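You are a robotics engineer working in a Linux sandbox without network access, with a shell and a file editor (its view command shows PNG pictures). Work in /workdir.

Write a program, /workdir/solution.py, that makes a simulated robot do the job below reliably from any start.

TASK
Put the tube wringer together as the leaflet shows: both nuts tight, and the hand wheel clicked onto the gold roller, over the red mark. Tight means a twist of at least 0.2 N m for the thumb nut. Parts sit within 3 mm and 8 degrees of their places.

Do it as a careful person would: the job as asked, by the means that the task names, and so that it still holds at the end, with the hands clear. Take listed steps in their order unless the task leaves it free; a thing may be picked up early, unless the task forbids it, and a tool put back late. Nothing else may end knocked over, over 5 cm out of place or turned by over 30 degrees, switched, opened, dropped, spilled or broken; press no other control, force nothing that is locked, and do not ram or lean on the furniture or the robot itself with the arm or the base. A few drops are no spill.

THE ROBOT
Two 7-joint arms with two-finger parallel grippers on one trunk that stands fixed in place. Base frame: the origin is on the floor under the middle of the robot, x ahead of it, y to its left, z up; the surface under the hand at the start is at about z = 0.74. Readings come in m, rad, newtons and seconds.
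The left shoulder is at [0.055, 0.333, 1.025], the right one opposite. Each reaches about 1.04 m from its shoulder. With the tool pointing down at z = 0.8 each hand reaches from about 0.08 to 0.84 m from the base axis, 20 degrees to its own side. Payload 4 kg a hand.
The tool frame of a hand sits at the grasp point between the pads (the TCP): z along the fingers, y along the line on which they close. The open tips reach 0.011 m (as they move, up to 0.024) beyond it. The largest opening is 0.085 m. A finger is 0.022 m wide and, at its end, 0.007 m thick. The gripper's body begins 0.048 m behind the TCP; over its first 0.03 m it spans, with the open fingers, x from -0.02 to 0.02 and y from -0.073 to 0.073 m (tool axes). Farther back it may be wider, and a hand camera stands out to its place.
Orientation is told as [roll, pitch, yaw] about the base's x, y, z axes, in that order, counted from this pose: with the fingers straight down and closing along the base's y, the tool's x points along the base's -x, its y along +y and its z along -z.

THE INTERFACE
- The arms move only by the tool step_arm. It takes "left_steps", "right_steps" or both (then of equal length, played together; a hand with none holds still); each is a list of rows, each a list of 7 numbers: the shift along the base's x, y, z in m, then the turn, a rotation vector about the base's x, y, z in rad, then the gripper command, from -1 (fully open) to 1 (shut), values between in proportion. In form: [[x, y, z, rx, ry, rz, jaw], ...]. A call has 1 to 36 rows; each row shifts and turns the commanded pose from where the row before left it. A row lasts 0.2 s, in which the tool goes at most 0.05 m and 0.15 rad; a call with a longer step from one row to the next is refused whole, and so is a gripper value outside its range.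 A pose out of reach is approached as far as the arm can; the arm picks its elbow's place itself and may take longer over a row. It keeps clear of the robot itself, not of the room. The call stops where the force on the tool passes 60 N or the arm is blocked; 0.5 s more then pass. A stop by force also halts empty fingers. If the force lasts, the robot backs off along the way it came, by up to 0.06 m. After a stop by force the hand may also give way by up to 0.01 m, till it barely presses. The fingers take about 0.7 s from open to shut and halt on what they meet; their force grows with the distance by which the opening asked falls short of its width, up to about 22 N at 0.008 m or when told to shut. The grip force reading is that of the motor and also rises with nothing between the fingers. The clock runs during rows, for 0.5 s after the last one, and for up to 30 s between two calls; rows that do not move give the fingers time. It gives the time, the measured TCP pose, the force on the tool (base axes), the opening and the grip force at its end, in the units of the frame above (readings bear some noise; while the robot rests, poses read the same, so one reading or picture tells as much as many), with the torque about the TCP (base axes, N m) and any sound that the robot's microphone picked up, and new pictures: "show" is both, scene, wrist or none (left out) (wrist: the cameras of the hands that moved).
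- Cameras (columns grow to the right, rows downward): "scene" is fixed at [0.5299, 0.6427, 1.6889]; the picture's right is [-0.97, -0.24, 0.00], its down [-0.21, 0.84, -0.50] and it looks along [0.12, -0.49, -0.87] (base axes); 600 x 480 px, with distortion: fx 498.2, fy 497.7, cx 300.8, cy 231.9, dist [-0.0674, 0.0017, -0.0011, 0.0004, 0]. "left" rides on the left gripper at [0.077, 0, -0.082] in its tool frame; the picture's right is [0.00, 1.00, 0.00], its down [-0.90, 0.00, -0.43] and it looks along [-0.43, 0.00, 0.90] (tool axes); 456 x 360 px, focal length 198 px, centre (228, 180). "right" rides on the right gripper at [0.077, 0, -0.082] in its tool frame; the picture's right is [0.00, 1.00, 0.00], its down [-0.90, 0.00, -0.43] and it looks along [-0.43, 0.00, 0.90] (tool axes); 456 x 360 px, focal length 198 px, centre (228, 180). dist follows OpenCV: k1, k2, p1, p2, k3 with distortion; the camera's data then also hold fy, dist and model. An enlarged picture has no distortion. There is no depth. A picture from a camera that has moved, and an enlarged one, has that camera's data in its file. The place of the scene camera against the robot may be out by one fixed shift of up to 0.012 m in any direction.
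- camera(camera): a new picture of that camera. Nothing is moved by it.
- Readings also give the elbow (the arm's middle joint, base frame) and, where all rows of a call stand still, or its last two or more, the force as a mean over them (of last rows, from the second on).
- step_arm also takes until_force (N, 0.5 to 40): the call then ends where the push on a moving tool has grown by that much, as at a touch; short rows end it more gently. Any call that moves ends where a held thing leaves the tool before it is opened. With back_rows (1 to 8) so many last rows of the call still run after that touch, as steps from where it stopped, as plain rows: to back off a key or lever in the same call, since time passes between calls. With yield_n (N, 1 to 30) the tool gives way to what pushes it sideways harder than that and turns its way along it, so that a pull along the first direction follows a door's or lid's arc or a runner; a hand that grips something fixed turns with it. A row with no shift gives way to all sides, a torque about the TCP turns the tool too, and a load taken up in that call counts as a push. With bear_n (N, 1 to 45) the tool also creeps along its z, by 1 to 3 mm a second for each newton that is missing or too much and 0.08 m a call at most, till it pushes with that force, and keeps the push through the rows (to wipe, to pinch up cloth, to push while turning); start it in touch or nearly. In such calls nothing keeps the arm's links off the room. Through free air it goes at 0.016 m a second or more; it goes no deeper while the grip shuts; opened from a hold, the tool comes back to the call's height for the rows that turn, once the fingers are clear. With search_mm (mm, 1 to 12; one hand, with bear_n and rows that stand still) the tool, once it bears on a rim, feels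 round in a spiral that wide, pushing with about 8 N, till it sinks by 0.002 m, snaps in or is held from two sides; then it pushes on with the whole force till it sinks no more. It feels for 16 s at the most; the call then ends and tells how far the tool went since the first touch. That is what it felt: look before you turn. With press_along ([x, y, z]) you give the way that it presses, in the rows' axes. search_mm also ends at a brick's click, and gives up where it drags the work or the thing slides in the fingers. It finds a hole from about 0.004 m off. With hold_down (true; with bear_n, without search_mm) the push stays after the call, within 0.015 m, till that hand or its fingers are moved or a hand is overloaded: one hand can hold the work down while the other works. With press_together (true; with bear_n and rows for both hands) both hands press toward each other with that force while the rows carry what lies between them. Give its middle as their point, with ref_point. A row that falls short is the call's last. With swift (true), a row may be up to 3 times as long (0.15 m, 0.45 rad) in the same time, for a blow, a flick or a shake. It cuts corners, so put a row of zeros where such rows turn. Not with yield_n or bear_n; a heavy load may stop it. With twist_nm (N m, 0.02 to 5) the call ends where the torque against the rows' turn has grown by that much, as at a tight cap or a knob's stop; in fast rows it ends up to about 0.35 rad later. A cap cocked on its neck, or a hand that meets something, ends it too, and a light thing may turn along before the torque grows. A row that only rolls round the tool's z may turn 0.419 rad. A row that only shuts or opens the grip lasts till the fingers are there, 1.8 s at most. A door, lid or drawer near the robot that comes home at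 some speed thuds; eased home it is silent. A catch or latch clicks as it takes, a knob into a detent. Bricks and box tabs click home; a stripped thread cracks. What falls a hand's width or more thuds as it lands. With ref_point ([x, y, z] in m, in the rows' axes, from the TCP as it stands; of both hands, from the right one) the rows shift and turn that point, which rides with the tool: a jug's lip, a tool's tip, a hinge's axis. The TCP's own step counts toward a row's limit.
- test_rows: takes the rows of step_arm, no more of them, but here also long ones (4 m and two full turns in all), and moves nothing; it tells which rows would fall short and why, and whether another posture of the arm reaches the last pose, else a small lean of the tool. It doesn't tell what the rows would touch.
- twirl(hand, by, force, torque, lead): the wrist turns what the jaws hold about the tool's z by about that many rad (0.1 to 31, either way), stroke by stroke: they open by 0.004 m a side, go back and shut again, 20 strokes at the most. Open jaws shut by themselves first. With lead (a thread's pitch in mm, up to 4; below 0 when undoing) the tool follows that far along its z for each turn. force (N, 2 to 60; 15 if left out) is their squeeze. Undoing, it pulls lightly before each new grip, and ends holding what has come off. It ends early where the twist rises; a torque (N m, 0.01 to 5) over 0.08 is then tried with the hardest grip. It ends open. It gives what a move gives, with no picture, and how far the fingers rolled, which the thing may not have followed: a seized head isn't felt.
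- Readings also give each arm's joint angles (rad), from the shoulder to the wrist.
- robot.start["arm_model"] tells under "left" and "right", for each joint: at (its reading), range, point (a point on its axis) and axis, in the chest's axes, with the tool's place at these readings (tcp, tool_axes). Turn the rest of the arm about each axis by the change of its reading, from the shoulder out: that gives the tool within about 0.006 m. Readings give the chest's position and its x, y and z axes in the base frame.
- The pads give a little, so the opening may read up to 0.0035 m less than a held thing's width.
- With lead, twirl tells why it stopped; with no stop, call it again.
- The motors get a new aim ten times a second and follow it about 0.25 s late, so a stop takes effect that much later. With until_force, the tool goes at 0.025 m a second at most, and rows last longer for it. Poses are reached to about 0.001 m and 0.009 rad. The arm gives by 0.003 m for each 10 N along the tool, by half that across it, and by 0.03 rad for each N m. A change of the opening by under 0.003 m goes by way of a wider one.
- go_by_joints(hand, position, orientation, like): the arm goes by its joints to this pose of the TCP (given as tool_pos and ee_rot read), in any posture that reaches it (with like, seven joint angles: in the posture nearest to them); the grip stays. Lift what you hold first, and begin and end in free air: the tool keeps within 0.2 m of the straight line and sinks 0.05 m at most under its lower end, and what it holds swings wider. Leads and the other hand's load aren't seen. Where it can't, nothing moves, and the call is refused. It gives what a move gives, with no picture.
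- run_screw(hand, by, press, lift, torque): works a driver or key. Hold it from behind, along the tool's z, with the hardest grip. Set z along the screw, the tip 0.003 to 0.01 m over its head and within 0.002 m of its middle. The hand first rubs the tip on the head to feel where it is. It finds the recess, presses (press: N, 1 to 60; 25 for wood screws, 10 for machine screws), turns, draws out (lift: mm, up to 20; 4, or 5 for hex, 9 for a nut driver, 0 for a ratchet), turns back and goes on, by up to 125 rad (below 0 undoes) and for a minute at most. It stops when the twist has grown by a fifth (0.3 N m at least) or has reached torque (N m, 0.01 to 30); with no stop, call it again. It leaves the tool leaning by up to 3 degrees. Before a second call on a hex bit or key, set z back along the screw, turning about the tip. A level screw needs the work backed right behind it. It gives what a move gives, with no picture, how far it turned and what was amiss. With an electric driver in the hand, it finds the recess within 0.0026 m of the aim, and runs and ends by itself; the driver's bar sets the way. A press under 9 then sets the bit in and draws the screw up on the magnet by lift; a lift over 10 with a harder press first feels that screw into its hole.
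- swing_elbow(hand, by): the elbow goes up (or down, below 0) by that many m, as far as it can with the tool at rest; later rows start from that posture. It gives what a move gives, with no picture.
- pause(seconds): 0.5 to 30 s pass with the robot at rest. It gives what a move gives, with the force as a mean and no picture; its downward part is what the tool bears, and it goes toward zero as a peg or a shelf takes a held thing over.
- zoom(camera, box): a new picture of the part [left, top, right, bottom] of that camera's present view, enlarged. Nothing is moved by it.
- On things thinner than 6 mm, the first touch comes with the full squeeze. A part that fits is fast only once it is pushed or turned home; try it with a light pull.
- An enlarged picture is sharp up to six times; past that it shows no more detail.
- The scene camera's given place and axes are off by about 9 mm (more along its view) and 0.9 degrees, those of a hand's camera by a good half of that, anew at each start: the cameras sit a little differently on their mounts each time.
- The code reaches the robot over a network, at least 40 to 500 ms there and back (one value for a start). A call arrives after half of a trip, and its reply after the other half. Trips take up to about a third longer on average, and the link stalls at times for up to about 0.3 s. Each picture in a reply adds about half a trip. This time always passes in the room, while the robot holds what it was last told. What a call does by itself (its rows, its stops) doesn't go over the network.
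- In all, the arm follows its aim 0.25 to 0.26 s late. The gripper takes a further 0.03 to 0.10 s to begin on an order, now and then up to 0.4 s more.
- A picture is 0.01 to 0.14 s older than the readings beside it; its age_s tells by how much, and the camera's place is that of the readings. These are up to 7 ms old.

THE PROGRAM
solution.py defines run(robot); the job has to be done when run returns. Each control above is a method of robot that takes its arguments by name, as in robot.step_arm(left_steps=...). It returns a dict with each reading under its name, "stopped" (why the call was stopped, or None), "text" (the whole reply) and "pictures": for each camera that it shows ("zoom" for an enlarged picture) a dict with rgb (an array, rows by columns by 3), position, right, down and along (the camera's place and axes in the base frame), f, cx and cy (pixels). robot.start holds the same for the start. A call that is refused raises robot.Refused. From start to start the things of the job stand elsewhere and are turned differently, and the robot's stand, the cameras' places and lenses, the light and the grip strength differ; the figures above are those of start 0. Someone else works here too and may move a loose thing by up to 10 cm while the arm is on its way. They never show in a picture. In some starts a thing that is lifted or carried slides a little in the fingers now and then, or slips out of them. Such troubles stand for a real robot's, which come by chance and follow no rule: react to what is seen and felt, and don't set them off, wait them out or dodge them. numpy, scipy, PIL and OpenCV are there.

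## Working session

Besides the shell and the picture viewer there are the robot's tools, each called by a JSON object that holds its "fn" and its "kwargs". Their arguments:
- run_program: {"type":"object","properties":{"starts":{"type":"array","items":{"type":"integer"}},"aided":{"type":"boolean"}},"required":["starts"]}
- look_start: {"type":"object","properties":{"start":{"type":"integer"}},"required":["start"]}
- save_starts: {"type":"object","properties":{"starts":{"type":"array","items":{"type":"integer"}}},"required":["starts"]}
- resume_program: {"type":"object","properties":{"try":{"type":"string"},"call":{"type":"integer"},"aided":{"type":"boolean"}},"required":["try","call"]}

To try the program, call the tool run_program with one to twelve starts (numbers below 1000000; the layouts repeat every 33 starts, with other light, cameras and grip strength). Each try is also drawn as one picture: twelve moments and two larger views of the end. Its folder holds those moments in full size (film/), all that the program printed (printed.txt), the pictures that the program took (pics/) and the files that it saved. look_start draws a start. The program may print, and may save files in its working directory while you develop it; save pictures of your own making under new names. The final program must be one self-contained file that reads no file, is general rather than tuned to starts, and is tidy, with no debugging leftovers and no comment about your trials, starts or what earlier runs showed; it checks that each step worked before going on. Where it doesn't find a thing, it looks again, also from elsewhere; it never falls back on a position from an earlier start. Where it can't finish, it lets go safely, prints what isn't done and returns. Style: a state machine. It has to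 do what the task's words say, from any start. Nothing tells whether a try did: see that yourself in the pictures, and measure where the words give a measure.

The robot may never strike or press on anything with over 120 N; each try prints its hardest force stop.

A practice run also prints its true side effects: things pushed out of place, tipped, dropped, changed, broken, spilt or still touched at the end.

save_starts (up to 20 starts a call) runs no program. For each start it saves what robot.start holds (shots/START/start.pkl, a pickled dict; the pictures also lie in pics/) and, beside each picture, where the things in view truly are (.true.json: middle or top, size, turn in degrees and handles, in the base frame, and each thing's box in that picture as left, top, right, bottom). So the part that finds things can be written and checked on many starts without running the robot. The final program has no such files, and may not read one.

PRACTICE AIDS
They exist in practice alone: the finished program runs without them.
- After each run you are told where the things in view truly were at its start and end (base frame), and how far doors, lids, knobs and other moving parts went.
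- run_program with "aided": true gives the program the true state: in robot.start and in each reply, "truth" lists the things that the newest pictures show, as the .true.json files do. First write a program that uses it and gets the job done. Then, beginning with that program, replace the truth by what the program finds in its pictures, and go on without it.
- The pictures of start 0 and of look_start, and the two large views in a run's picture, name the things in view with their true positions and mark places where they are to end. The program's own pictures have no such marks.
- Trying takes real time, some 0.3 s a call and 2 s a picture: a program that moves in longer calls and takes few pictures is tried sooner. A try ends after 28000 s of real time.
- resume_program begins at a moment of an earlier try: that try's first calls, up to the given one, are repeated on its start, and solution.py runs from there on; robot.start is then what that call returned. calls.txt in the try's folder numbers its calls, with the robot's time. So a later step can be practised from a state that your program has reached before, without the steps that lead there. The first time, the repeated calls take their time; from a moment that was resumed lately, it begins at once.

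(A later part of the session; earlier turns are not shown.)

```bash
cd /workdir && ls && wc -l src/*.py && cat src/10_geom.py src/20_shapes.py src/25_models.py
```

```text
base.py
build.sh
devlib.py
devvis.py
exp.py
fitframe.py
fitparts.py
mm.py
mont.py
pics
resume.sh
runs
seg.sh
shots
solution.py
src
start0
sv.py
t1.py
t10.py
t2.py
t3.py
t4.py
t5.py
t6.py
t7.py
t8.py
t9.py
tmp
tri.py
   60 src/10_geom.py
  129 src/20_shapes.py
   74 src/25_models.py
  198 src/30_vision.py
  194 src/40_arm.py
  127 src/50_kinds.py
   59 src/55_parts.py
  451 src/60_job.py
  122 src/90_dev.py
   18 src/95_truth.py
    8 src/96_nopick.py
 1440 total
import functools
import itertools
from dataclasses import dataclass
from typing import Callable

import cv2
import numpy as np
from scipy.spatial.transform import Rotation

MM = 0.001
TABLE = 0.74
X, Y, Z = np.eye(3)


# ---------------------------------------------------------------- geometry

def unit(v):
    return v / np.maximum(np.linalg.norm(v, axis=-1, keepdims=True), 1e-12)


def wrap(angle, period=2 * np.pi):
    return (angle + period / 2) % period - period / 2


def turn(vector):
    return Rotation.from_rotvec(vector).as_matrix()


def turn_vector(matrix):
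    return Rotation.from_matrix(matrix).as_rotvec()


def pose(position=(0, 0, 0), rotation=np.eye(3)):
    T = np.eye(4)
    T[:3, :3], T[:3, 3] = rotation, position
    return T


def flat_pose(x, y, z, yaw):
    return pose((x, y, z), turn(Z * yaw))


def twist(v):
    return pose(v[:3], turn(v[3:]))


def inverse(T):
    return pose(-T[:3, :3].T @ T[:3, 3], T[:3, :3].T)


def carry(T, points):
    return np.asarray(points) @ T[:3, :3].T + T[:3, 3]


def shifted(T, shift):
    return pose(T[:3, 3] + shift, T[:3, :3])


def yaw_of(T):
    return np.arctan2(T[1, 0], T[0, 0])


# ---------------------------------------------------------------- shapes (sizes in mm)

class Box:
    def __init__(self, x, y, z, drawn=True):
        self.low, self.high = np.sort(np.array([x, y, z], float), axis=1).T * MM
        self.drawn = drawn

    def distance(self, P):
        d = np.maximum(self.low - P, P - self.high)
        return np.linalg.norm(np.maximum(d, 0), axis=-1) + np.minimum(d.max(axis=-1), 0)

    def hides(self, P, eye, skin):
        ray = eye - P + 1e-12
        a, b = (self.low + skin - P) / ray, (self.high - skin - P) / ray
        return np.maximum(np.minimum(a, b).max(axis=1), 0) < np.minimum(np.maximum(a, b).min(axis=1), 1)

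    def corners(self):
        return np.array(list(itertools.product(*zip(self.low, self.high))))

    def edges(self, spacing):
        for k in range(3):
            for u, v in itertools.product((self.low, self.high), repeat=2):
                a = self.low.copy()
                a[k - 1], a[k - 2] = u[k - 1], v[k - 2]
                b = a.copy()
                b[k] = self.high[k]
                yield line(a, b, spacing)


class Rod:
    """A cylinder along one axis of its part."""

    def __init__(self, axis, span, radius, centre=(0, 0, 0), rims=(0, 1), drawn=True):
        self.axis, self.radius, self.centre = axis, radius * MM, np.array(centre, float) * MM
        self.span, self.rims, self.drawn = np.array(span, float) * MM, rims, drawn

    def split(self, P):
        along = (P - self.centre) @ self.axis
        return along, P - self.centre - along[..., None] * self.axis

    def distance(self, P):
        along, out = self.split(P)
        a = np.maximum(self.span[0] - along, along - self.span[1])
        r = np.linalg.norm(out, axis=-1) - self.radius
        return np.hypot(np.maximum(a, 0), np.maximum(r, 0)) + np.minimum(np.maximum(a, r), 0)

    def hides(self, P, eye, skin):
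        (h, p), (eye_h, eye_p) = self.split(P), self.split(eye)
        ray, rise = eye_p - p, eye_h - h + 1e-12
        aa, ab = (ray * ray).sum(1) + 1e-12, (ray * p).sum(1)
        root = ab * ab - aa * ((p * p).sum(1) - (self.radius - skin) ** 2)
        half = np.sqrt(np.maximum(root, 0))
        a, b = (self.span[0] + skin - h) / rise, (self.span[1] - skin - h) / rise
        enter = np.maximum(np.maximum((-ab - half) / aa, np.minimum(a, b)), 0)
        leave = np.minimum(np.minimum((-ab + half) / aa, np.maximum(a, b)), 1)
        return (root > 0) & (enter < leave)

    def corners(self):
        return np.vstack([circle(self.centre + self.axis * end, self.axis, self.radius, 1)[0] for end in self.span])

    def edges(self, spacing):
        for end in self.rims:
            yield circle(self.centre + self.axis * self.span[end], self.axis, self.radius, spacing)

    def flanks(self, eye, spacing):
        out = self.split(eye)[1]
        cos = min(self.radius / max(np.linalg.norm(out), 1e-9), 1)
        for side in (-1, 1):
            foot = self.centre + self.radius * (
                cos * unit(out) + side * np.sqrt(1 - cos * cos) * np.cross(self.axis, unit(out)))
            yield line(foot + self.axis * self.span[0], foot + self.axis * self.span[1], spacing)


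def line(a, b, spacing):
    n = max(1, int(np.linalg.norm(b - a) / spacing + 0.43))
    return a + np.outer((np.arange(n) + 0.5) / n, b - a), np.tile(unit(b - a), (n, 1))


def circle(centre, axis, radius, spacing):
    n = max(12, int(2 * np.pi * radius / spacing))
    angle = np.arange(n) * 2 * np.pi / n
    out = np.outer(np.cos(angle), np.roll(axis, 1)) + np.outer(np.sin(angle), np.roll(axis, 2))
    return centre + radius * out, np.cross(axis, out)


class Shape:
    """Solids, the first of them in the part's own colour, and further edges that show on them.

    circles are (centre, axis, radius), lines are (a, b); cell is the grain of a search for the shape.
    """

    def __init__(self, solids, circles=(), lines=(), cell=2.0):
        self.solids, self.cell, self.spacing = solids, cell * MM, 0.8 * cell * MM
        edges = []
        for solid in solids:
            for P, T in solid.edges(self.spacing) if solid.drawn else ():
                keep = self.is_corner(P, T) if isinstance(solid, Box) else slice(None)
                edges.append((P[keep], T[keep]))
        edges += [circle(np.array(c) * MM, axis, r * MM, self.spacing) for c, axis, r in circles]
        edges += [line(np.array(a) * MM, np.array(b) * MM, self.spacing) for a, b in lines]
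        self.edges = edges
        self.coloured = solids[0].corners()
        self.corners = np.vstack([solid.corners() for solid in solids])
        self.reach = np.linalg.norm(self.corners, axis=1).max()

    def is_corner(self, P, T):
        u, v = np.roll(T[0], 1) * 0.1 * MM, np.roll(T[0], 2) * 0.1 * MM
        return sum(self.distance(P + a * u + b * v) < 0 for a in (-1, 1) for b in (-1, 1)) % 2 == 1

    def distance(self, P):
        return np.min([solid.distance(P) for solid in self.solids], axis=0)

    def hides(self, P, eye, skin=0.05 * MM):
        return np.any([solid.hides(P, eye, skin) for solid in self.solids], axis=0)

    def all_edges(self, eye):
        edges = list(self.edges)
        for solid in self.solids:
            if isinstance(solid, Rod) and solid.drawn:
                edges += solid.flanks(eye, self.spacing)
        return np.vstack([P for P, _ in edges]), np.vstack([T for _, T in edges])

    def outline(self, eye):
        """Points and directions of the edges that can be seen from the eye."""
        P, T = self.all_edges(eye)
        seen = ~self.hides(P, eye)
        return P[seen], T[seen]


# ---------------------------------------------------------------- the wringer and the gripper
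# The frame's axes: x along the rollers toward the red mark, z up from the table.

SIDES = (-1, 1)
POST_X, STUD_Y = 51, 19


def rectangle(x, y, z):
    ring = [(x[0], y[0], z), (x[1], y[0], z), (x[1], y[1], z), (x[0], y[1], z)]
    return list(zip(ring, ring[1:] + ring[:1]))


def frame_shape():
    solids, circles = [Box((-99.6, 99.6), (-44.7, 44.7), (0, 8))], []
    for s in SIDES:
        post, stud = (40.1 * s, 61.9 * s), (POST_X * s, STUD_Y * s, 0)
        solids.append(Box(post, (-26.85, 26.85), (8, 30.4)))
        for t in SIDES:
            solids += [Box(post, (7.7 * t, 26.85 * t), (30.4, 82)), Box(post, (5.6 * t, 7.7 * t), (30.4, 80))]
            circles.append(((86 * s, 33 * t, 10.8), Z, 3.3))
        solids += [Rod(Z, (82, 96.5), 6.05, stud, rims=(1,)), Rod(Z, (96.5, 115), 2.85, stud, rims=(1,))]
    return Shape(solids, circles, rectangle((70, 98), (-12.2, 12.2), 8.2), cell=3.5)


def roller_shape(long_end):
    collar = [Rod(X, (64.5, 68), 7.9)] if long_end > 70 else []
    return Shape([Rod(X, (-38.6, 38.6), 12.7), Rod(X, (-60.3, long_end), 4.95), *collar])


FRAME = frame_shape()
GOLD = roller_shape(82.3)
SILVER = roller_shape(60.3)
BLOCK = Shape([Box((-7, 7), (-7, 7), (10.3, 14.8)), Box((-7, 7), (-7, 7), (-12.9, 10.3)),
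               Box((-5, 5), (-5, 5), (-15, -13), drawn=False)], lines=rectangle((-7, 7), (-7, 7), 10.3), cell=1.0)
BRIDGE = Shape([Box((-64, 64), (-27, 27), (0, 9)), Box((-17.7, 17.7), (-6.6, 6.6), (9, 25))],
               circles=[((POST_X * s, STUD_Y * s, 9), Z, 3.7) for s in SIDES])
NUT = Shape([Rod(Z, (-3, 7), 12.3), Rod(Z, (-7, -3), 7, rims=())], circles=[((0, 0, 7), Z, 3.25)], cell=1.0)
WHEEL = Shape([Rod(X, (-11, 5), 20.5), Rod(X, (5, 10.7), 18, rims=(1,))], circles=[((-11, 0, 0), X, 5.5)], cell=1.5)


def greenness(r, g, b):
    return 12 * np.clip((g - r) / (g + r + 20), -0.03, 0.1)


def redness(r, g, b):
    return 4 * (r - g) / (r + g + 20)


def yellowness(r, g, b):
    return 1.5 * np.log(np.maximum(np.minimum(r, g) - b, 0) + 15)


def greyness(r, g, b):
    return -np.log(np.maximum(r - b, 0) + 15)


def blackness(r, g, b):
    return 0.5 * (greyness(r, g, b) - np.log(r + 15))


def tip_depth(width):
    """How far the finger tips reach beyond the TCP at this opening."""
    return np.sqrt(0.0572 ** 2 - (width / 2 - 0.005) ** 2) - 0.0323


def gripper_shape(width):
    gap, tip = width / 2 / MM, tip_depth(width) / MM
    solids = [Box((-20, 20), (-58 - 0.36 * gap, 58 + 0.36 * gap), (-78, -48), drawn=False)]
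    for s in SIDES:
        solids += [Box((-11, 11), (s * gap, s * (gap + 7.2)), (tip - 38, tip), drawn=False),
                   Box((-19.5, 19.5), (s * gap * 0.8, s * (gap + 30)), (-48, min(tip - 40, -17)), drawn=False)]
    return Shape(solids)
```

```bash
cd /workdir && cat src/30_vision.py src/40_arm.py
```

```text
# ---------------------------------------------------------------- seeing

class Camera:
    """Corrections to the given place of a camera: a shift in the room and a twist on its mount."""

    def __init__(self):
        self.shift = np.zeros(3)
        self.mount = np.zeros(6)


class View:
    """One picture, and the known things (shape, pose) that may hide a part in it."""

    def __init__(self, picture, camera, screens=()):
        self.rgb = np.ascontiguousarray(picture["rgb"])
        self.f, self.centre = picture["f"], np.array([picture["cx"], picture["cy"]]) - 0.5
        if picture.get("dist") is not None:
            K = np.array([[self.f, 0, self.centre[0]], [0, picture["fy"], self.centre[1]], [0, 0, 1]])
            self.rgb = cv2.undistort(self.rgb, K, np.array(picture["dist"], float))
        axes = np.array([picture["right"], picture["down"], picture["along"]]).T
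        self.given = pose(picture["position"], Rotation.from_matrix(axes).as_matrix())
        self.camera, self.screens = camera, list(screens)
        self.size = np.array(self.rgb.shape[1::-1])
        self.tones = cv2.GaussianBlur(255 * ((self.rgb.astype(np.float32) + 4) / 259) ** 0.6, (0, 0), 0.9)

    @property
    def pose(self):
        return shifted(self.given, self.camera.shift) @ twist(self.camera.mount)

    @property
    def eye(self):
        return self.pose[:3, 3]

    def project(self, P):
        q = carry(inverse(self.pose), P)
        return self.centre + self.f * q[..., :2] / np.maximum(q[..., 2:], 1e-4)

    def shows(self, P):
        uv = self.project(P)
        seen = ((uv > 3) & (uv < self.size - 4)).all(axis=1)
        for shape, T in self.screens:
            back = inverse(T)
            seen[seen] = ~shape.hides(carry(back, P[seen]), carry(back, self.eye), skin=-0.4 * MM)
        return seen

    def pixel_size(self, point):
        return max(carry(inverse(self.pose), point)[2], 0.02) / self.f


def sample(image, uv):
    uv = uv.astype(np.float32)
    return cv2.remap(image, uv[..., 0], uv[..., 1], cv2.INTER_LINEAR, borderMode=cv2.BORDER_REPLICATE)


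def edges_across(view, uv, normal, reach):
    """For each point, the offsets and strengths of the three likeliest edges along its normal."""
    steps = np.arange(-reach - 2, reach + 3)
    track = uv[:, None] + steps[None, :, None] * normal[:, None]
    aside = (normal[:, ::-1] * [-2, 2])[:, None]
    profile = sum(sample(view.tones, track + k * aside) for k in (-1, 0, 1)) / 3
    slope = np.linalg.norm(profile[:, 2:] - profile[:, :-2], axis=2) / 2
    before, here, after = slope[:, :-2], slope[:, 1:-1], slope[:, 2:]
    peak = (here >= before) & (here > after)
    offset = steps[2:-2] + peak * 0.5 * (before - after) / np.minimum(before - 2 * here + after, -1e-6)
    strength = peak * here ** 2 / (here ** 2 + 16)
    best = np.argsort(-strength * np.exp(-0.5 * (offset / reach) ** 2), axis=1)[:, :3]
    return np.take_along_axis(offset, best, 1), np.take_along_axis(strength, best, 1)


def match_outline(view, shape, T, blur):
    """Edges near the shape's outline, in units of the blur, and how the outline moves with pose and mount."""
    P, D = shape.outline(carry(inverse(T), view.eye))
    seen = view.shows(carry(T, P))
    P, D = P[seen], D[seen]
    uv = view.project(carry(T, P))
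    run = view.project(carry(T, P + D * MM)) - uv
    size = view.pixel_size(T[:3, 3])
    long = np.linalg.norm(run, axis=1) > 0.25 * MM / size
    if long.sum() < 8:
        return None
    P, uv, normal = P[long], uv[long], unit(run[long])[:, ::-1] * [-1, 1]
    width = max(blur / size, 1.1)
    offset, strength = edges_across(view, uv, normal, int(2 * width + 3))
    to_camera = inverse(view.pose) @ T
    q = carry(to_camera, P)
    g = np.column_stack([normal * view.f, -((uv - view.centre) * normal).sum(1)]) / q[:, 2:]
    a = g @ to_camera[:3, :3]
    return offset / width, strength, np.hstack([a, np.cross(P, a), -g, -np.cross(q, g)]) / width


def refine(views, shape, T, spread, blur=2 * MM, calibrate=False):
    """Fits the shape's outline to the edges in the views.

    spread: how far the pose may be off, as three shifts and three turns in the shape's own axes.
    Returns the pose and the share of the outline that lies on edges.
    """
    camera, start, support = views[0].camera, T, 0.0
    stiffness = 1 / np.maximum(np.r_[spread, np.repeat([6 * MM, 0.012], 3) * calibrate], 1e-7) ** 2
    finest = 0.25 * MM
    blurs = np.geomspace(blur, finest, 2 + int(2.5 * np.log(blur / finest)))
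    for width in [blur, *blurs, finest]:
        matches = [m for m in (match_outline(view, shape, T, width) for view in views) if m]
        if not matches:
            return start, 0.0
        offset, strength, J = (np.vstack(column) for column in zip(*matches))
        moved = inverse(start) @ T
        drift = np.r_[moved[:3, 3], turn_vector(moved[:3, :3]), camera.mount * calibrate]
        step = np.zeros(12)
        for _ in range(5):
            weight = strength * np.exp(-0.5 * (offset - (J @ step)[:, None]) ** 2)
            support = weight.max(axis=1).mean()
            weight /= 4 * (weight.sum(axis=1, keepdims=True) + 0.2)
            step = np.linalg.solve((J.T * weight.sum(1)) @ J + np.diag(stiffness),
                                   J.T @ (weight * offset).sum(1) - stiffness * drift)
        T = T @ twist(step[:6])
        if calibrate:
            camera.mount = camera.mount + step[6:]
    return T, support


class Plan:
    """A view laid out on a level plane, as maps of edge directions and of one colour."""

    def __init__(self, view, tint, height, centre, half, cell):
        self.view, self.height, self.cell = view, height, cell
        self.half = int(half / cell)
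        self.origin = np.asarray(centre[:2]) - self.half * cell
        n = 2 * self.half + 1
        grid = np.dstack([*np.meshgrid(*(self.origin[:, None] + cell * np.arange(n))), np.full((n, n), height)])
        uv = view.project(grid)
        rough = grid[::4, ::4]
        shown = view.shows(rough.reshape(-1, 3)).reshape(rough.shape[:2]).astype(np.float32)
        self.shown = cv2.resize(shown, None, fx=4, fy=4, interpolation=cv2.INTER_NEAREST)[:n, :n]
        smooth = max(0.3, 0.4 * cell / view.pixel_size(np.r_[centre[:2], height]))
        tones = sample(cv2.GaussianBlur(view.tones, (0, 0), smooth), uv)
        gx, gy = (cv2.Sobel(tones, cv2.CV_32F, *d) / 8 for d in ((1, 0), (0, 1)))
        xx, yy, xy = (gx * gx).sum(2), (gy * gy).sum(2), (gx * gy).sum(2)
        self.edges = np.dstack([yy - xx, -2 * xy]) * (self.shown / (xx + yy + 40))[..., None]
        self.colour = sample(tint(*cv2.split(cv2.GaussianBlur(view.rgb.astype(np.float32), (0, 0), 0.7))), uv)

    def stencils(self, shape, T, half):
        """What the shape at this pose leaves in the maps: edge directions, and inside against surroundings."""
        eye, n = self.view.eye, 2 * half + 1

        def cells(P):
            P = carry(T, P)
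            P = eye + (P - eye) * ((self.height - eye[2]) / (P[:, 2] - eye[2]))[:, None]
            return (P[:, :2] - T[:2, 3]) / self.cell + half

        P, D = shape.outline(carry(inverse(T), eye))
        at = cells(P)
        run = cells(P + D * self.cell) - at
        weight, angle = np.linalg.norm(run, axis=1), 2 * np.arctan2(run[:, 1], run[:, 0])
        col, row = np.clip(np.round(at).astype(int), 0, n - 1).T
        edges, inside = np.zeros((n, n, 2), np.float32), np.zeros((n, n), np.uint8)
        np.add.at(edges, (row, col), np.c_[np.cos(angle), np.sin(angle)] * (weight / weight.sum())[:, None])
        cv2.fillConvexPoly(inside, cv2.convexHull(np.round(cells(shape.coloured)).astype(np.int32)), 1)
        around = cv2.dilate(inside, np.ones((9, 9), np.uint8)) - cv2.dilate(inside, np.ones((3, 3), np.uint8))
        return edges, (inside / inside.sum() - around / max(around.sum(), 1)).astype(np.float32)


def search(view, shape, tint, rests, centre, radius, count=3):
    """The likeliest poses of a shape near a point, best first, as (score, pose).

    rests: the poses to try, all at one height; only their place on the table is changed.
    """
    height, cell = rests[0][2, 3] + (rests[0][:3, :3] @ shape.coloured.mean(0))[2], shape.cell
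    half = int(1.4 * shape.reach / cell) + 6
    tiles = int(np.ceil(radius / (70 * cell)))
    step = int(radius / tiles / cell) + 1
    plan = Plan(view, tint, height, centre, (tiles * step + half + 1) * cell, cell)
    found = []
    for i, j in itertools.product(range(1 - tiles, tiles, 2), repeat=2):
        middle = plan.half + np.array([i, j]) * step
        window = tuple(slice(m - step - half, m + step + half + 1) for m in middle[::-1])
        shown = plan.shown[window][half:-half, half:-half]
        if not shown.any():
            continue
        scores = []
        for rest in rests:
            edges, inside = plan.stencils(shape, shifted(rest, np.r_[plan.origin + middle * cell, 0]), half)
            scores.append(cv2.matchTemplate(plan.edges[window], edges, cv2.TM_CCORR)
                          + 0.4 * np.tanh(cv2.matchTemplate(plan.colour[window], inside, cv2.TM_CCORR)))
        which, score = np.argmax(scores, axis=0), np.max(scores, axis=0) * shown
        for row, col in np.argwhere((score == cv2.dilate(score, np.ones((9, 9)))) & (score > 0.2)):
            place = plan.origin + (middle - step + [col, row]) * cell
            found.append((float(score[row, col]), shifted(rests[which[row, col]], np.r_[place, 0])))
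    return distinct(found, 0.6 * shape.reach)[:count]


def distinct(found, gap):
    kept = []
    for score, T in sorted(found, key=lambda entry: -entry[0]):
        if all(np.linalg.norm(T[:3, 3] - other[:3, 3]) > gap for _, other in kept):
            kept.append((score, T))
    return kept


# ---------------------------------------------------------------- an arm

DOWN = np.diag([-1.0, 1.0, -1.0])
LENS = pose((0.0768, 0, -0.081), np.array([[0, -0.9026, -0.4305], [1, 0, 0], [0, -0.4305, 0.9026]]))
FULL_OPENING = 0.085
UPPER_ARM, FOREARM, HAND = 0.4208, 0.3143, 0.3095
FARTHEST_WRIST = 0.727
WRIST_MARGIN = 0.55


class Trouble(Exception):
    """A step did not go as meant."""


def tool_rotation(yaw, lean=np.zeros(3)):
    return turn(lean) @ turn(Z * yaw) @ DOWN


def yaw_and_lean(T):
    lean = unit(np.cross(-Z, T[:3, 2])) * np.arccos(np.clip(-T[2, 2], -1, 1))
    return yaw_of(turn(-lean) @ T[:3, :3] @ DOWN), lean


class Arm:
    def __init__(self, robot, side):
        self.robot, self.side = robot, side
        model, chest = robot.start["arm_model"][side], np.array(robot.start["chest position"])
        self.shoulder = chest + np.r_[model["point"][0][:2], model["point"][1][2]]
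        self.hand_sign = np.sign(np.dot(model["axis"][6], model["tool_axes"][2]))
        picture = robot.start["pictures"][side]
        self.picture_size, self.focal = np.array(picture["rgb"].shape[1::-1]), picture["f"]
        self.camera, self.offsets = Camera(), []
        self.frame = None
        self.opening = FULL_OPENING
        self.load = None
        self.read(robot.start)

    # readings

    def read(self, reply):
        def value(name):
            return np.array(reply[f"{self.side}_{name}"], float)

        self.pose = pose(value("tool_pos"), Rotation.from_euler("xyz", value("ee_rot")).as_matrix() @ DOWN)
        self.width, self.joints = float(value("width")), value("joint angles")
        self.force, self.text, self.stopped = value("ft_force"), reply["text"], reply["stopped"]
        self.heard = "snap" in self.text or "click" in self.text

    def call(self, control, **arguments):
        try:
            self.read(getattr(self.robot, control)(**arguments))
        except self.robot.Refused as refusal:
            raise Trouble(f"{control} was refused: {refusal}") from refusal
        if self.load is not None and self.width < self.load - 5 * MM:
            self.load = None
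            raise Trouble("the part left the fingers")

    # reach

    def to_wrist(self, T):
        return T[:3, 3] - HAND * T[:3, 2] - self.shoulder

    def bearing(self, T):
        return np.arctan2(*self.to_wrist(T)[1::-1])

    def winding(self, T):
        """How far the hand is turned from the wrist's stop, between 0 and a full turn."""
        return (yaw_and_lean(T)[0] - self.bearing(T)) % (2 * np.pi)

    def stretch(self, T):
        """Above 0 where the wrist is too far away or too sharply bent."""
        out = self.to_wrist(T)
        far = np.linalg.norm(out)
        if far > FARTHEST_WRIST:
            return far - FARTHEST_WRIST
        droop = np.arccos(np.clip((far ** 2 + FOREARM ** 2 - UPPER_ARM ** 2) / (2 * far * FOREARM), -1, 1))
        forearm = turn(unit(np.cross(Z, out)) * droop) @ unit(out)
        bend = np.arccos(np.clip(forearm @ T[:3, 2], -1, 1))
        return max(far - FARTHEST_WRIST, 0.28 - far, 0.1 * (bend - 1.93))

    def strain(self, T):
        """How awkward a pose is for this arm; infinite where it can't take it."""
        stretch, spare = self.stretch(T), np.pi - abs(self.winding(T) - np.pi)
        if stretch > 0 or spare < WRIST_MARGIN:
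            return np.inf
        return (np.linalg.norm(yaw_and_lean(T)[1]) + 8 * max(stretch + 0.025, 0) + 0.6 * max(1.1 - spare, 0))

    def leaned(self, T, pivot=None, least=0.0):
        """The pose, leaned about a point toward the shoulder as far as it takes to reach it."""
        pivot = T[:3, 3] if pivot is None else pivot
        axis = unit(np.cross(pivot - self.shoulder, Z))
        for angle in np.arange(least, 0.9, 0.02):
            tilted = pose(pivot, turn(axis * angle)) @ shifted(T, -pivot)
            if self.stretch(tilted) < -0.005:
                break
        return tilted

    # moves

    def jaw(self):
        return float(1 - 2 * np.clip(self.opening, 0, FULL_OPENING) / FULL_OPENING)

    def step(self, rows, **options):
        self.call("step_arm", **{f"{self.side}_steps": [[*map(float, row), self.jaw()] for row in rows]}, **options)

    def rows_through(self, goals, stride):
        """Rows through these poses that turn the hand the way round that the wrist allows."""
        here, rows = self.pose, []
        yaw, lean = yaw_and_lean(here)
        wound = self.bearing(here) + np.pi - self.hand_sign * self.joints[6]
        yaw = wound + wrap(yaw - wound)
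        for goal in goals:
            goal_yaw, goal_lean = yaw_and_lean(goal)
            change = wrap(goal_yaw - yaw)
            if abs(change) > 0.1:
                change = self.bearing(goal) + self.winding(goal) - yaw
            shift = goal[:3, 3] - here[:3, 3]
            n = 1 + int(max(np.linalg.norm(shift) / stride, np.hypot(change, np.linalg.norm(goal_lean - lean)) / 0.125))
            turns = [tool_rotation(yaw + change * k, lean + (goal_lean - lean) * k) for k in np.linspace(0, 1, n + 1)]
            rows += [np.r_[shift / n, turn_vector(b @ a.T)] for a, b in zip(turns, turns[1:])]
            here, yaw, lean = goal, yaw + change, goal_lean
        return rows

    def miss(self, goal):
        """How far the fingers are from a pose, in m; a turn counts by its effect 50 mm away."""
        return max(np.linalg.norm(goal[:3, 3] - self.pose[:3, 3]),
                   0.05 * np.linalg.norm(turn_vector(goal[:3, :3] @ self.pose[:3, :3].T)))

    def move(self, *goals, stride=0.04):
        rows = self.rows_through(goals, stride)
        for first in range(0, len(rows), 36):
            self.step(rows[first:first + 36])
            if self.stopped or "out of reach" in self.text:
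                break
        if self.stopped:
            raise Trouble(f"the arm was stopped: {self.stopped}")
        if self.miss(goals[-1]) > 8 * MM:
            raise Trouble("the arm fell short")

    def settle(self, goal, tolerance):
        for _ in range(6):
            if self.miss(goal) < tolerance:
                return
            self.move(goal, stride=0.01)

    def feel(self, goal, force, stride=2 * MM, **options):
        """Moves toward a pose till something pushes back; tells whether something did."""
        self.step(self.rows_through([goal], max(stride, self.miss(goal) / 34)), until_force=force, **options)
        return bool(self.stopped)

    def grip(self, opening):
        self.opening, self.load = opening, None
        self.step([np.zeros(6)])

    def park(self):
        """Up and to its own side, with the elbow high and the wrist in the middle of its range."""
        out = np.sign(self.shoulder[1])
        spot = self.shoulder + [0.33, 0.14 * out, 0.06]
        if self.pose[2, 3] < spot[2] - 0.08:
            self.move(self.leaned(shifted(self.pose, Z * (spot[2] - 0.08 - self.pose[2, 3]))))
        self.call("go_by_joints", hand=self.side, position=spot.tolist(), orientation=[0, 0, float(np.pi)],
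                  like=[-0.4 * out * self.hand_sign, 0.2, 0, 1.6, 0, 1.3, 0])

    # pictures

    def look(self, points=None, screens=()):
        """A view from this hand's camera, enlarged to hold these points."""
        if points is None:
            picture = self.robot.camera(camera=self.side)["pictures"][self.side]
        else:
            picture = self.robot.zoom(camera=self.side, box=self.box_around(points))["pictures"]["zoom"]
        view = View(picture, self.camera, screens)
        self.offsets.append((self.pose @ LENS)[:3, 3] - view.given[:3, 3])
        if self.frame is None:
            self.camera.shift = np.median(self.offsets, axis=0)
        view.tool = shifted(view.given, self.camera.shift) @ inverse(LENS)
        view.screens.append((gripper_shape(self.width), view.tool))
        return view

    def box_around(self, points):
        size = self.picture_size
        q = carry(inverse(self.pose @ LENS @ twist(self.camera.mount)), points)
        uv = np.clip(size / 2 + self.focal * q[:, :2] / np.maximum(q[:, 2:], 0.02), 0, size)
        half = size / 2 * np.clip((np.ptp(uv, axis=0) / size).max(), 1 / 6, 1)
        middle = np.clip((uv.min(axis=0) + uv.max(axis=0)) / 2, half, size - half)
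        return [int(round(v)) for v in (*(middle - half), *(middle + half))]

    def viewpoint(self, target, distance, yaw, lean):
        """A pose from which the camera sees the target in the part of its picture that the fingers leave free."""
        sight = np.array([-np.sin(0.15), 0, np.cos(0.15)])
        R = tool_rotation(yaw)
        return self.leaned(pose(target - R @ (sight * distance + LENS[:3, 3]), R), target, lean)
```

```bash
cd /workdir && cat src/50_kinds.py src/55_parts.py
```

```text
# ---------------------------------------------------------------- the parts, and how each is held

STAND = Shape([Box((-60, 60), (-40, 40), (0, 8))])
STAND_HEIGHT = 8 * MM


def spins(axis, degrees):
    return [pose(rotation=turn(axis * np.radians(angle))) for angle in degrees]


def grasps(width, contact, floor, leans, across=Y):
    """Poses of the tool on a part: pads centred on the contact, no corner of them below the floor (mm)."""
    found = []
    for lean, flip in itertools.product(np.radians(leans), (0, np.pi)):
        R = turn(across * lean) @ turn(Z * (flip + np.arctan2(-across[0], across[1]))) @ DOWN
        bite = min(9, (contact[2] - floor - 11 * abs(np.sin(lean))) / np.cos(lean))
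        found.append((width * MM, pose(np.array(contact) * MM - R[:, 2] * (tip_depth(width * MM) - bite * MM), R)))
    return found


@dataclass(eq=False)
class Kind:
    name: str
    shape: Shape
    tint: Callable
    height: float            # of its origin as it rests on the table
    period: float            # the least turn about the vertical that leaves it looking much the same
    spin: np.ndarray         # the axis about which it is round, or zeros
    turns: list              # turns that make no difference to its use
    grasps: list             # (opening, pose of the tool)
    on_stand: bool = False
    two_ended: bool = False

    def rests(self, height):
        count = int(np.ceil(self.period * self.shape.reach / (3.5 * self.shape.cell))) or 1
        return [flat_pose(0, 0, TABLE + height, self.period * k / count) for k in range(count)]

    def nearest(self, T, other):
        """The equivalent of a pose that is turned most like another."""
        return max((T @ S for S in self.turns), key=lambda option: np.sum(option[:3, :3] * other[:3, :3]))


NO_AXIS = np.zeros(3)
ROLLS = spins(X, range(-42, 43, 7))
HALF_TURNS = spins(Z, (0, 180))
ROLLER_GRASPS = grasps(25.4, (0, 0, 0), -7, (0,))

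GOLD_ROLLER = Kind("gold roller", GOLD, yellowness, 12.9 * MM, np.pi, X, ROLLS, ROLLER_GRASPS,
                   on_stand=True, two_ended=True)
SILVER_ROLLER = Kind("silver roller", SILVER, greyness, 12.9 * MM, np.pi, X,
                     [a @ b for a in HALF_TURNS for b in ROLLS], ROLLER_GRASPS, on_stand=True)
PRESSURE_BLOCK = Kind("pressure block", BLOCK, blackness, 15 * MM, np.pi / 2, NO_AXIS, spins(Z, range(0, 360, 90)),
                      grasps(14, (0, 0, 9.5), 2.5, range(-36, 37, 6)))
WRINGER_BRIDGE = Kind("bridge", BRIDGE, blackness, 0, np.pi, NO_AXIS, HALF_TURNS,
                      grasps(13.5, (0, 0, 18), 11, range(-30, 31, 6))
                      + grasps(35.5, (0, 0, 18), 11, range(-30, 31, 6), across=X))
THUMB_NUT = Kind("thumb nut", NUT, yellowness, 7 * MM, 0, Z, spins(Z, range(0, 360, 15)),
                 grasps(24.6, (0, 0, 2), -4, (0, 3, 6, 9, 14, 20, 26, 32, 38)))
HAND_WHEEL = Kind("hand wheel", WHEEL, redness, 20.8 * MM, np.pi, X, ROLLS,
                  grasps(41, (-2, 0, 0), -13, range(16, 49, 8)), on_stand=True, two_ended=True)
KINDS = (GOLD_ROLLER, SILVER_ROLLER, PRESSURE_BLOCK, WRINGER_BRIDGE, THUMB_NUT, HAND_WHEEL)


@dataclass(eq=False)
class Step:
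    kind: Kind
    place: tuple             # of the part's origin in the frame's axes, mm
    travel: tuple            # from its place back to where it first meets the frame, mm
    short: float = 0         # how far from its place it stops when merely pushed, mm

    @property
    def seat(self):
        return pose(np.array(self.place) * MM)


STEPS = (
    Step(GOLD_ROLLER, (0, 0, 35.4), (0, 0, 60)),
    Step(SILVER_ROLLER, (0, 0, 61.4), (0, 0, 34)),
    *(Step(PRESSURE_BLOCK, (POST_X * s, 0, 81.4), (0, 0, 15.6)) for s in SIDES),
    Step(WRINGER_BRIDGE, (0, 0, 96.5), (0, 0, 19.5)),
    *(Step(THUMB_NUT, (POST_X * s, STUD_Y * s, 112.5), (0, 0, 10.5), 6.6) for s in SIDES),
    Step(HAND_WHEEL, (79, 0, 35.4), (15, 0, 0)),
)


@dataclass(eq=False)
class Part:
    kind: Kind
    pose: np.ndarray
    score: float

    def gap_to(self, other):
        """From this part's middle to the other's surface."""
        return other.kind.shape.distance(carry(inverse(other.pose), self.pose[:3, 3]))


@functools.lru_cache(maxsize=None)
def hand_spheres(opening):
    """Spheres (centres, radii) in the tool's axes that cover the hand, with room to spare on all but the pads."""
    gap, tip = opening / 2 / MM, tip_depth(opening) / MM
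    spheres = [(83, 0, -92, 27), (58, -25, -165, 30), (58, 25, -165, 30)]
    spheres += [(0, 0, z, 46) for z in range(-115, -330, -35)]
    spheres += [(0, y, -66, 25) for y in np.linspace(-1, 1, 7) * (38 + 0.36 * gap)]
    for s in SIDES:
        spheres += [(x, s * (gap + y), tip - z, 0) for x in np.linspace(-11, 11, 6) for y in (0, 3.5, 7)
                    for z in (0, 4, 8, 14, 21, 28, 35)]
        spheres += [(x, s * (gap + y), tip - z, 13) for x in (-8, 8) for y, z in ((7, 47), (20, 51), (5, 60), (24, 62))]
    spheres = np.array(spheres) * MM
    return spheres[:, :3], spheres[:, 3]


def clearance(tool, opening, obstacles):
    centres, radii = hand_spheres(round(opening, 3))
    centres = carry(tool, centres)
    gap = (centres[:, 2] - TABLE - radii).min()
    for shape, T in obstacles:
        local = carry(inverse(T), centres)
        near = np.linalg.norm(local, axis=1) < shape.reach + radii + 0.015
        if near.any():
            gap = min(gap, (shape.distance(local[near]) - radii[near]).min())
    return gap


def backed(tool, distance):
    return shifted(tool, -distance * tool[:3, 2])


# ---------------------------------------------------------------- finding parts in a view

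def around(T, shape, margin):
    """Corners of a box round a shape at a pose, for framing it in a picture."""
    low, high = shape.corners.min(axis=0) - margin, shape.corners.max(axis=0) + margin
    return carry(T, np.array(list(itertools.product(*zip(low, high)))))


def colours_at(view, points):
    return sample(view.rgb, view.project(points)[None])[0].astype(float).T


def red_mark_seen(views, frame):
    """How red the place of the mark looks if the frame stands so."""
    points = carry(frame, np.array([(x, y, 8.3) for x in range(74, 97, 4) for y in range(-9, 10, 6)]) * MM)
    values = [np.zeros(1)]
    for view in views:
        seen = view.shows(points) & ~FRAME.hides(carry(inverse(frame), points), carry(inverse(frame), view.eye))
        if seen.any():
            values.append(redness(*colours_at(view, points[seen])))
    return np.concatenate(values).mean()


def spot_frames(view, centre, radius):
    """Poses at which a view shows the frame, best first."""
    rests = [flat_pose(0, 0, TABLE, yaw) for yaw in np.arange(0, np.pi, np.pi / 36)]
    fits = [refine([view], FRAME, T, (0.01, 0.01, 0.015, 0.015, 0.015, 0.1), 4 * MM)
            for _, T in search(view, FRAME, greenness, rests, centre, radius, 5)]
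    return [T for T, support in sorted(fits, key=lambda fit: -fit[1]) if support > 0.55]


def lies_on_table(view, shape, T):
    """Whether most of a part is in view, with wood round it: a part drawn in the leaflet has none."""
    outline = carry(T, shape.outline(carry(inverse(T), view.eye))[0])
    ring = circle(T[:3, 3], Z, shape.reach + 5 * MM, 2 * MM)[0]
    ring = ring[view.shows(ring)]
    if view.shows(outline).mean() < 0.6 or not len(ring):
        return False
    r, g, b = colours_at(view, ring)
    return np.mean(((r > g - 4) & (r - b > 0.22 * r)) | (g > 200)) > 0.5


def spot_parts(views, kind, centre, radius):
    """Parts of a kind that the first view shows near a point, fitted to all views, best first."""
    view = views[0]
    heights = [kind.height + STAND_HEIGHT, kind.height] if kind.on_stand else [kind.height]
    spread = np.r_[5 * MM, 5 * MM, 0, 0.2 * Z * (1 - kind.spin)]
    parts = []
    for match, T in search(view, kind.shape, kind.tint, kind.rests(heights[0]), centre, radius):
        fits = []
        for height, end in itertools.product(heights, HALF_TURNS[:1 + kind.two_ended]):
            along_sight = (T[:3, 3] - view.eye) * (TABLE + height - T[2, 3]) / (T[2, 3] - view.eye[2])
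            fits.append(refine(views, kind.shape, shifted(T, along_sight) @ end, spread, 1.5 * kind.shape.cell))
        T, support = max(fits, key=lambda fit: fit[1])
        if lies_on_table(view, kind.shape, T):
            parts.append(Part(kind, T, (match + support) / 2))
    return sorted(parts, key=lambda part: -part.score)
```

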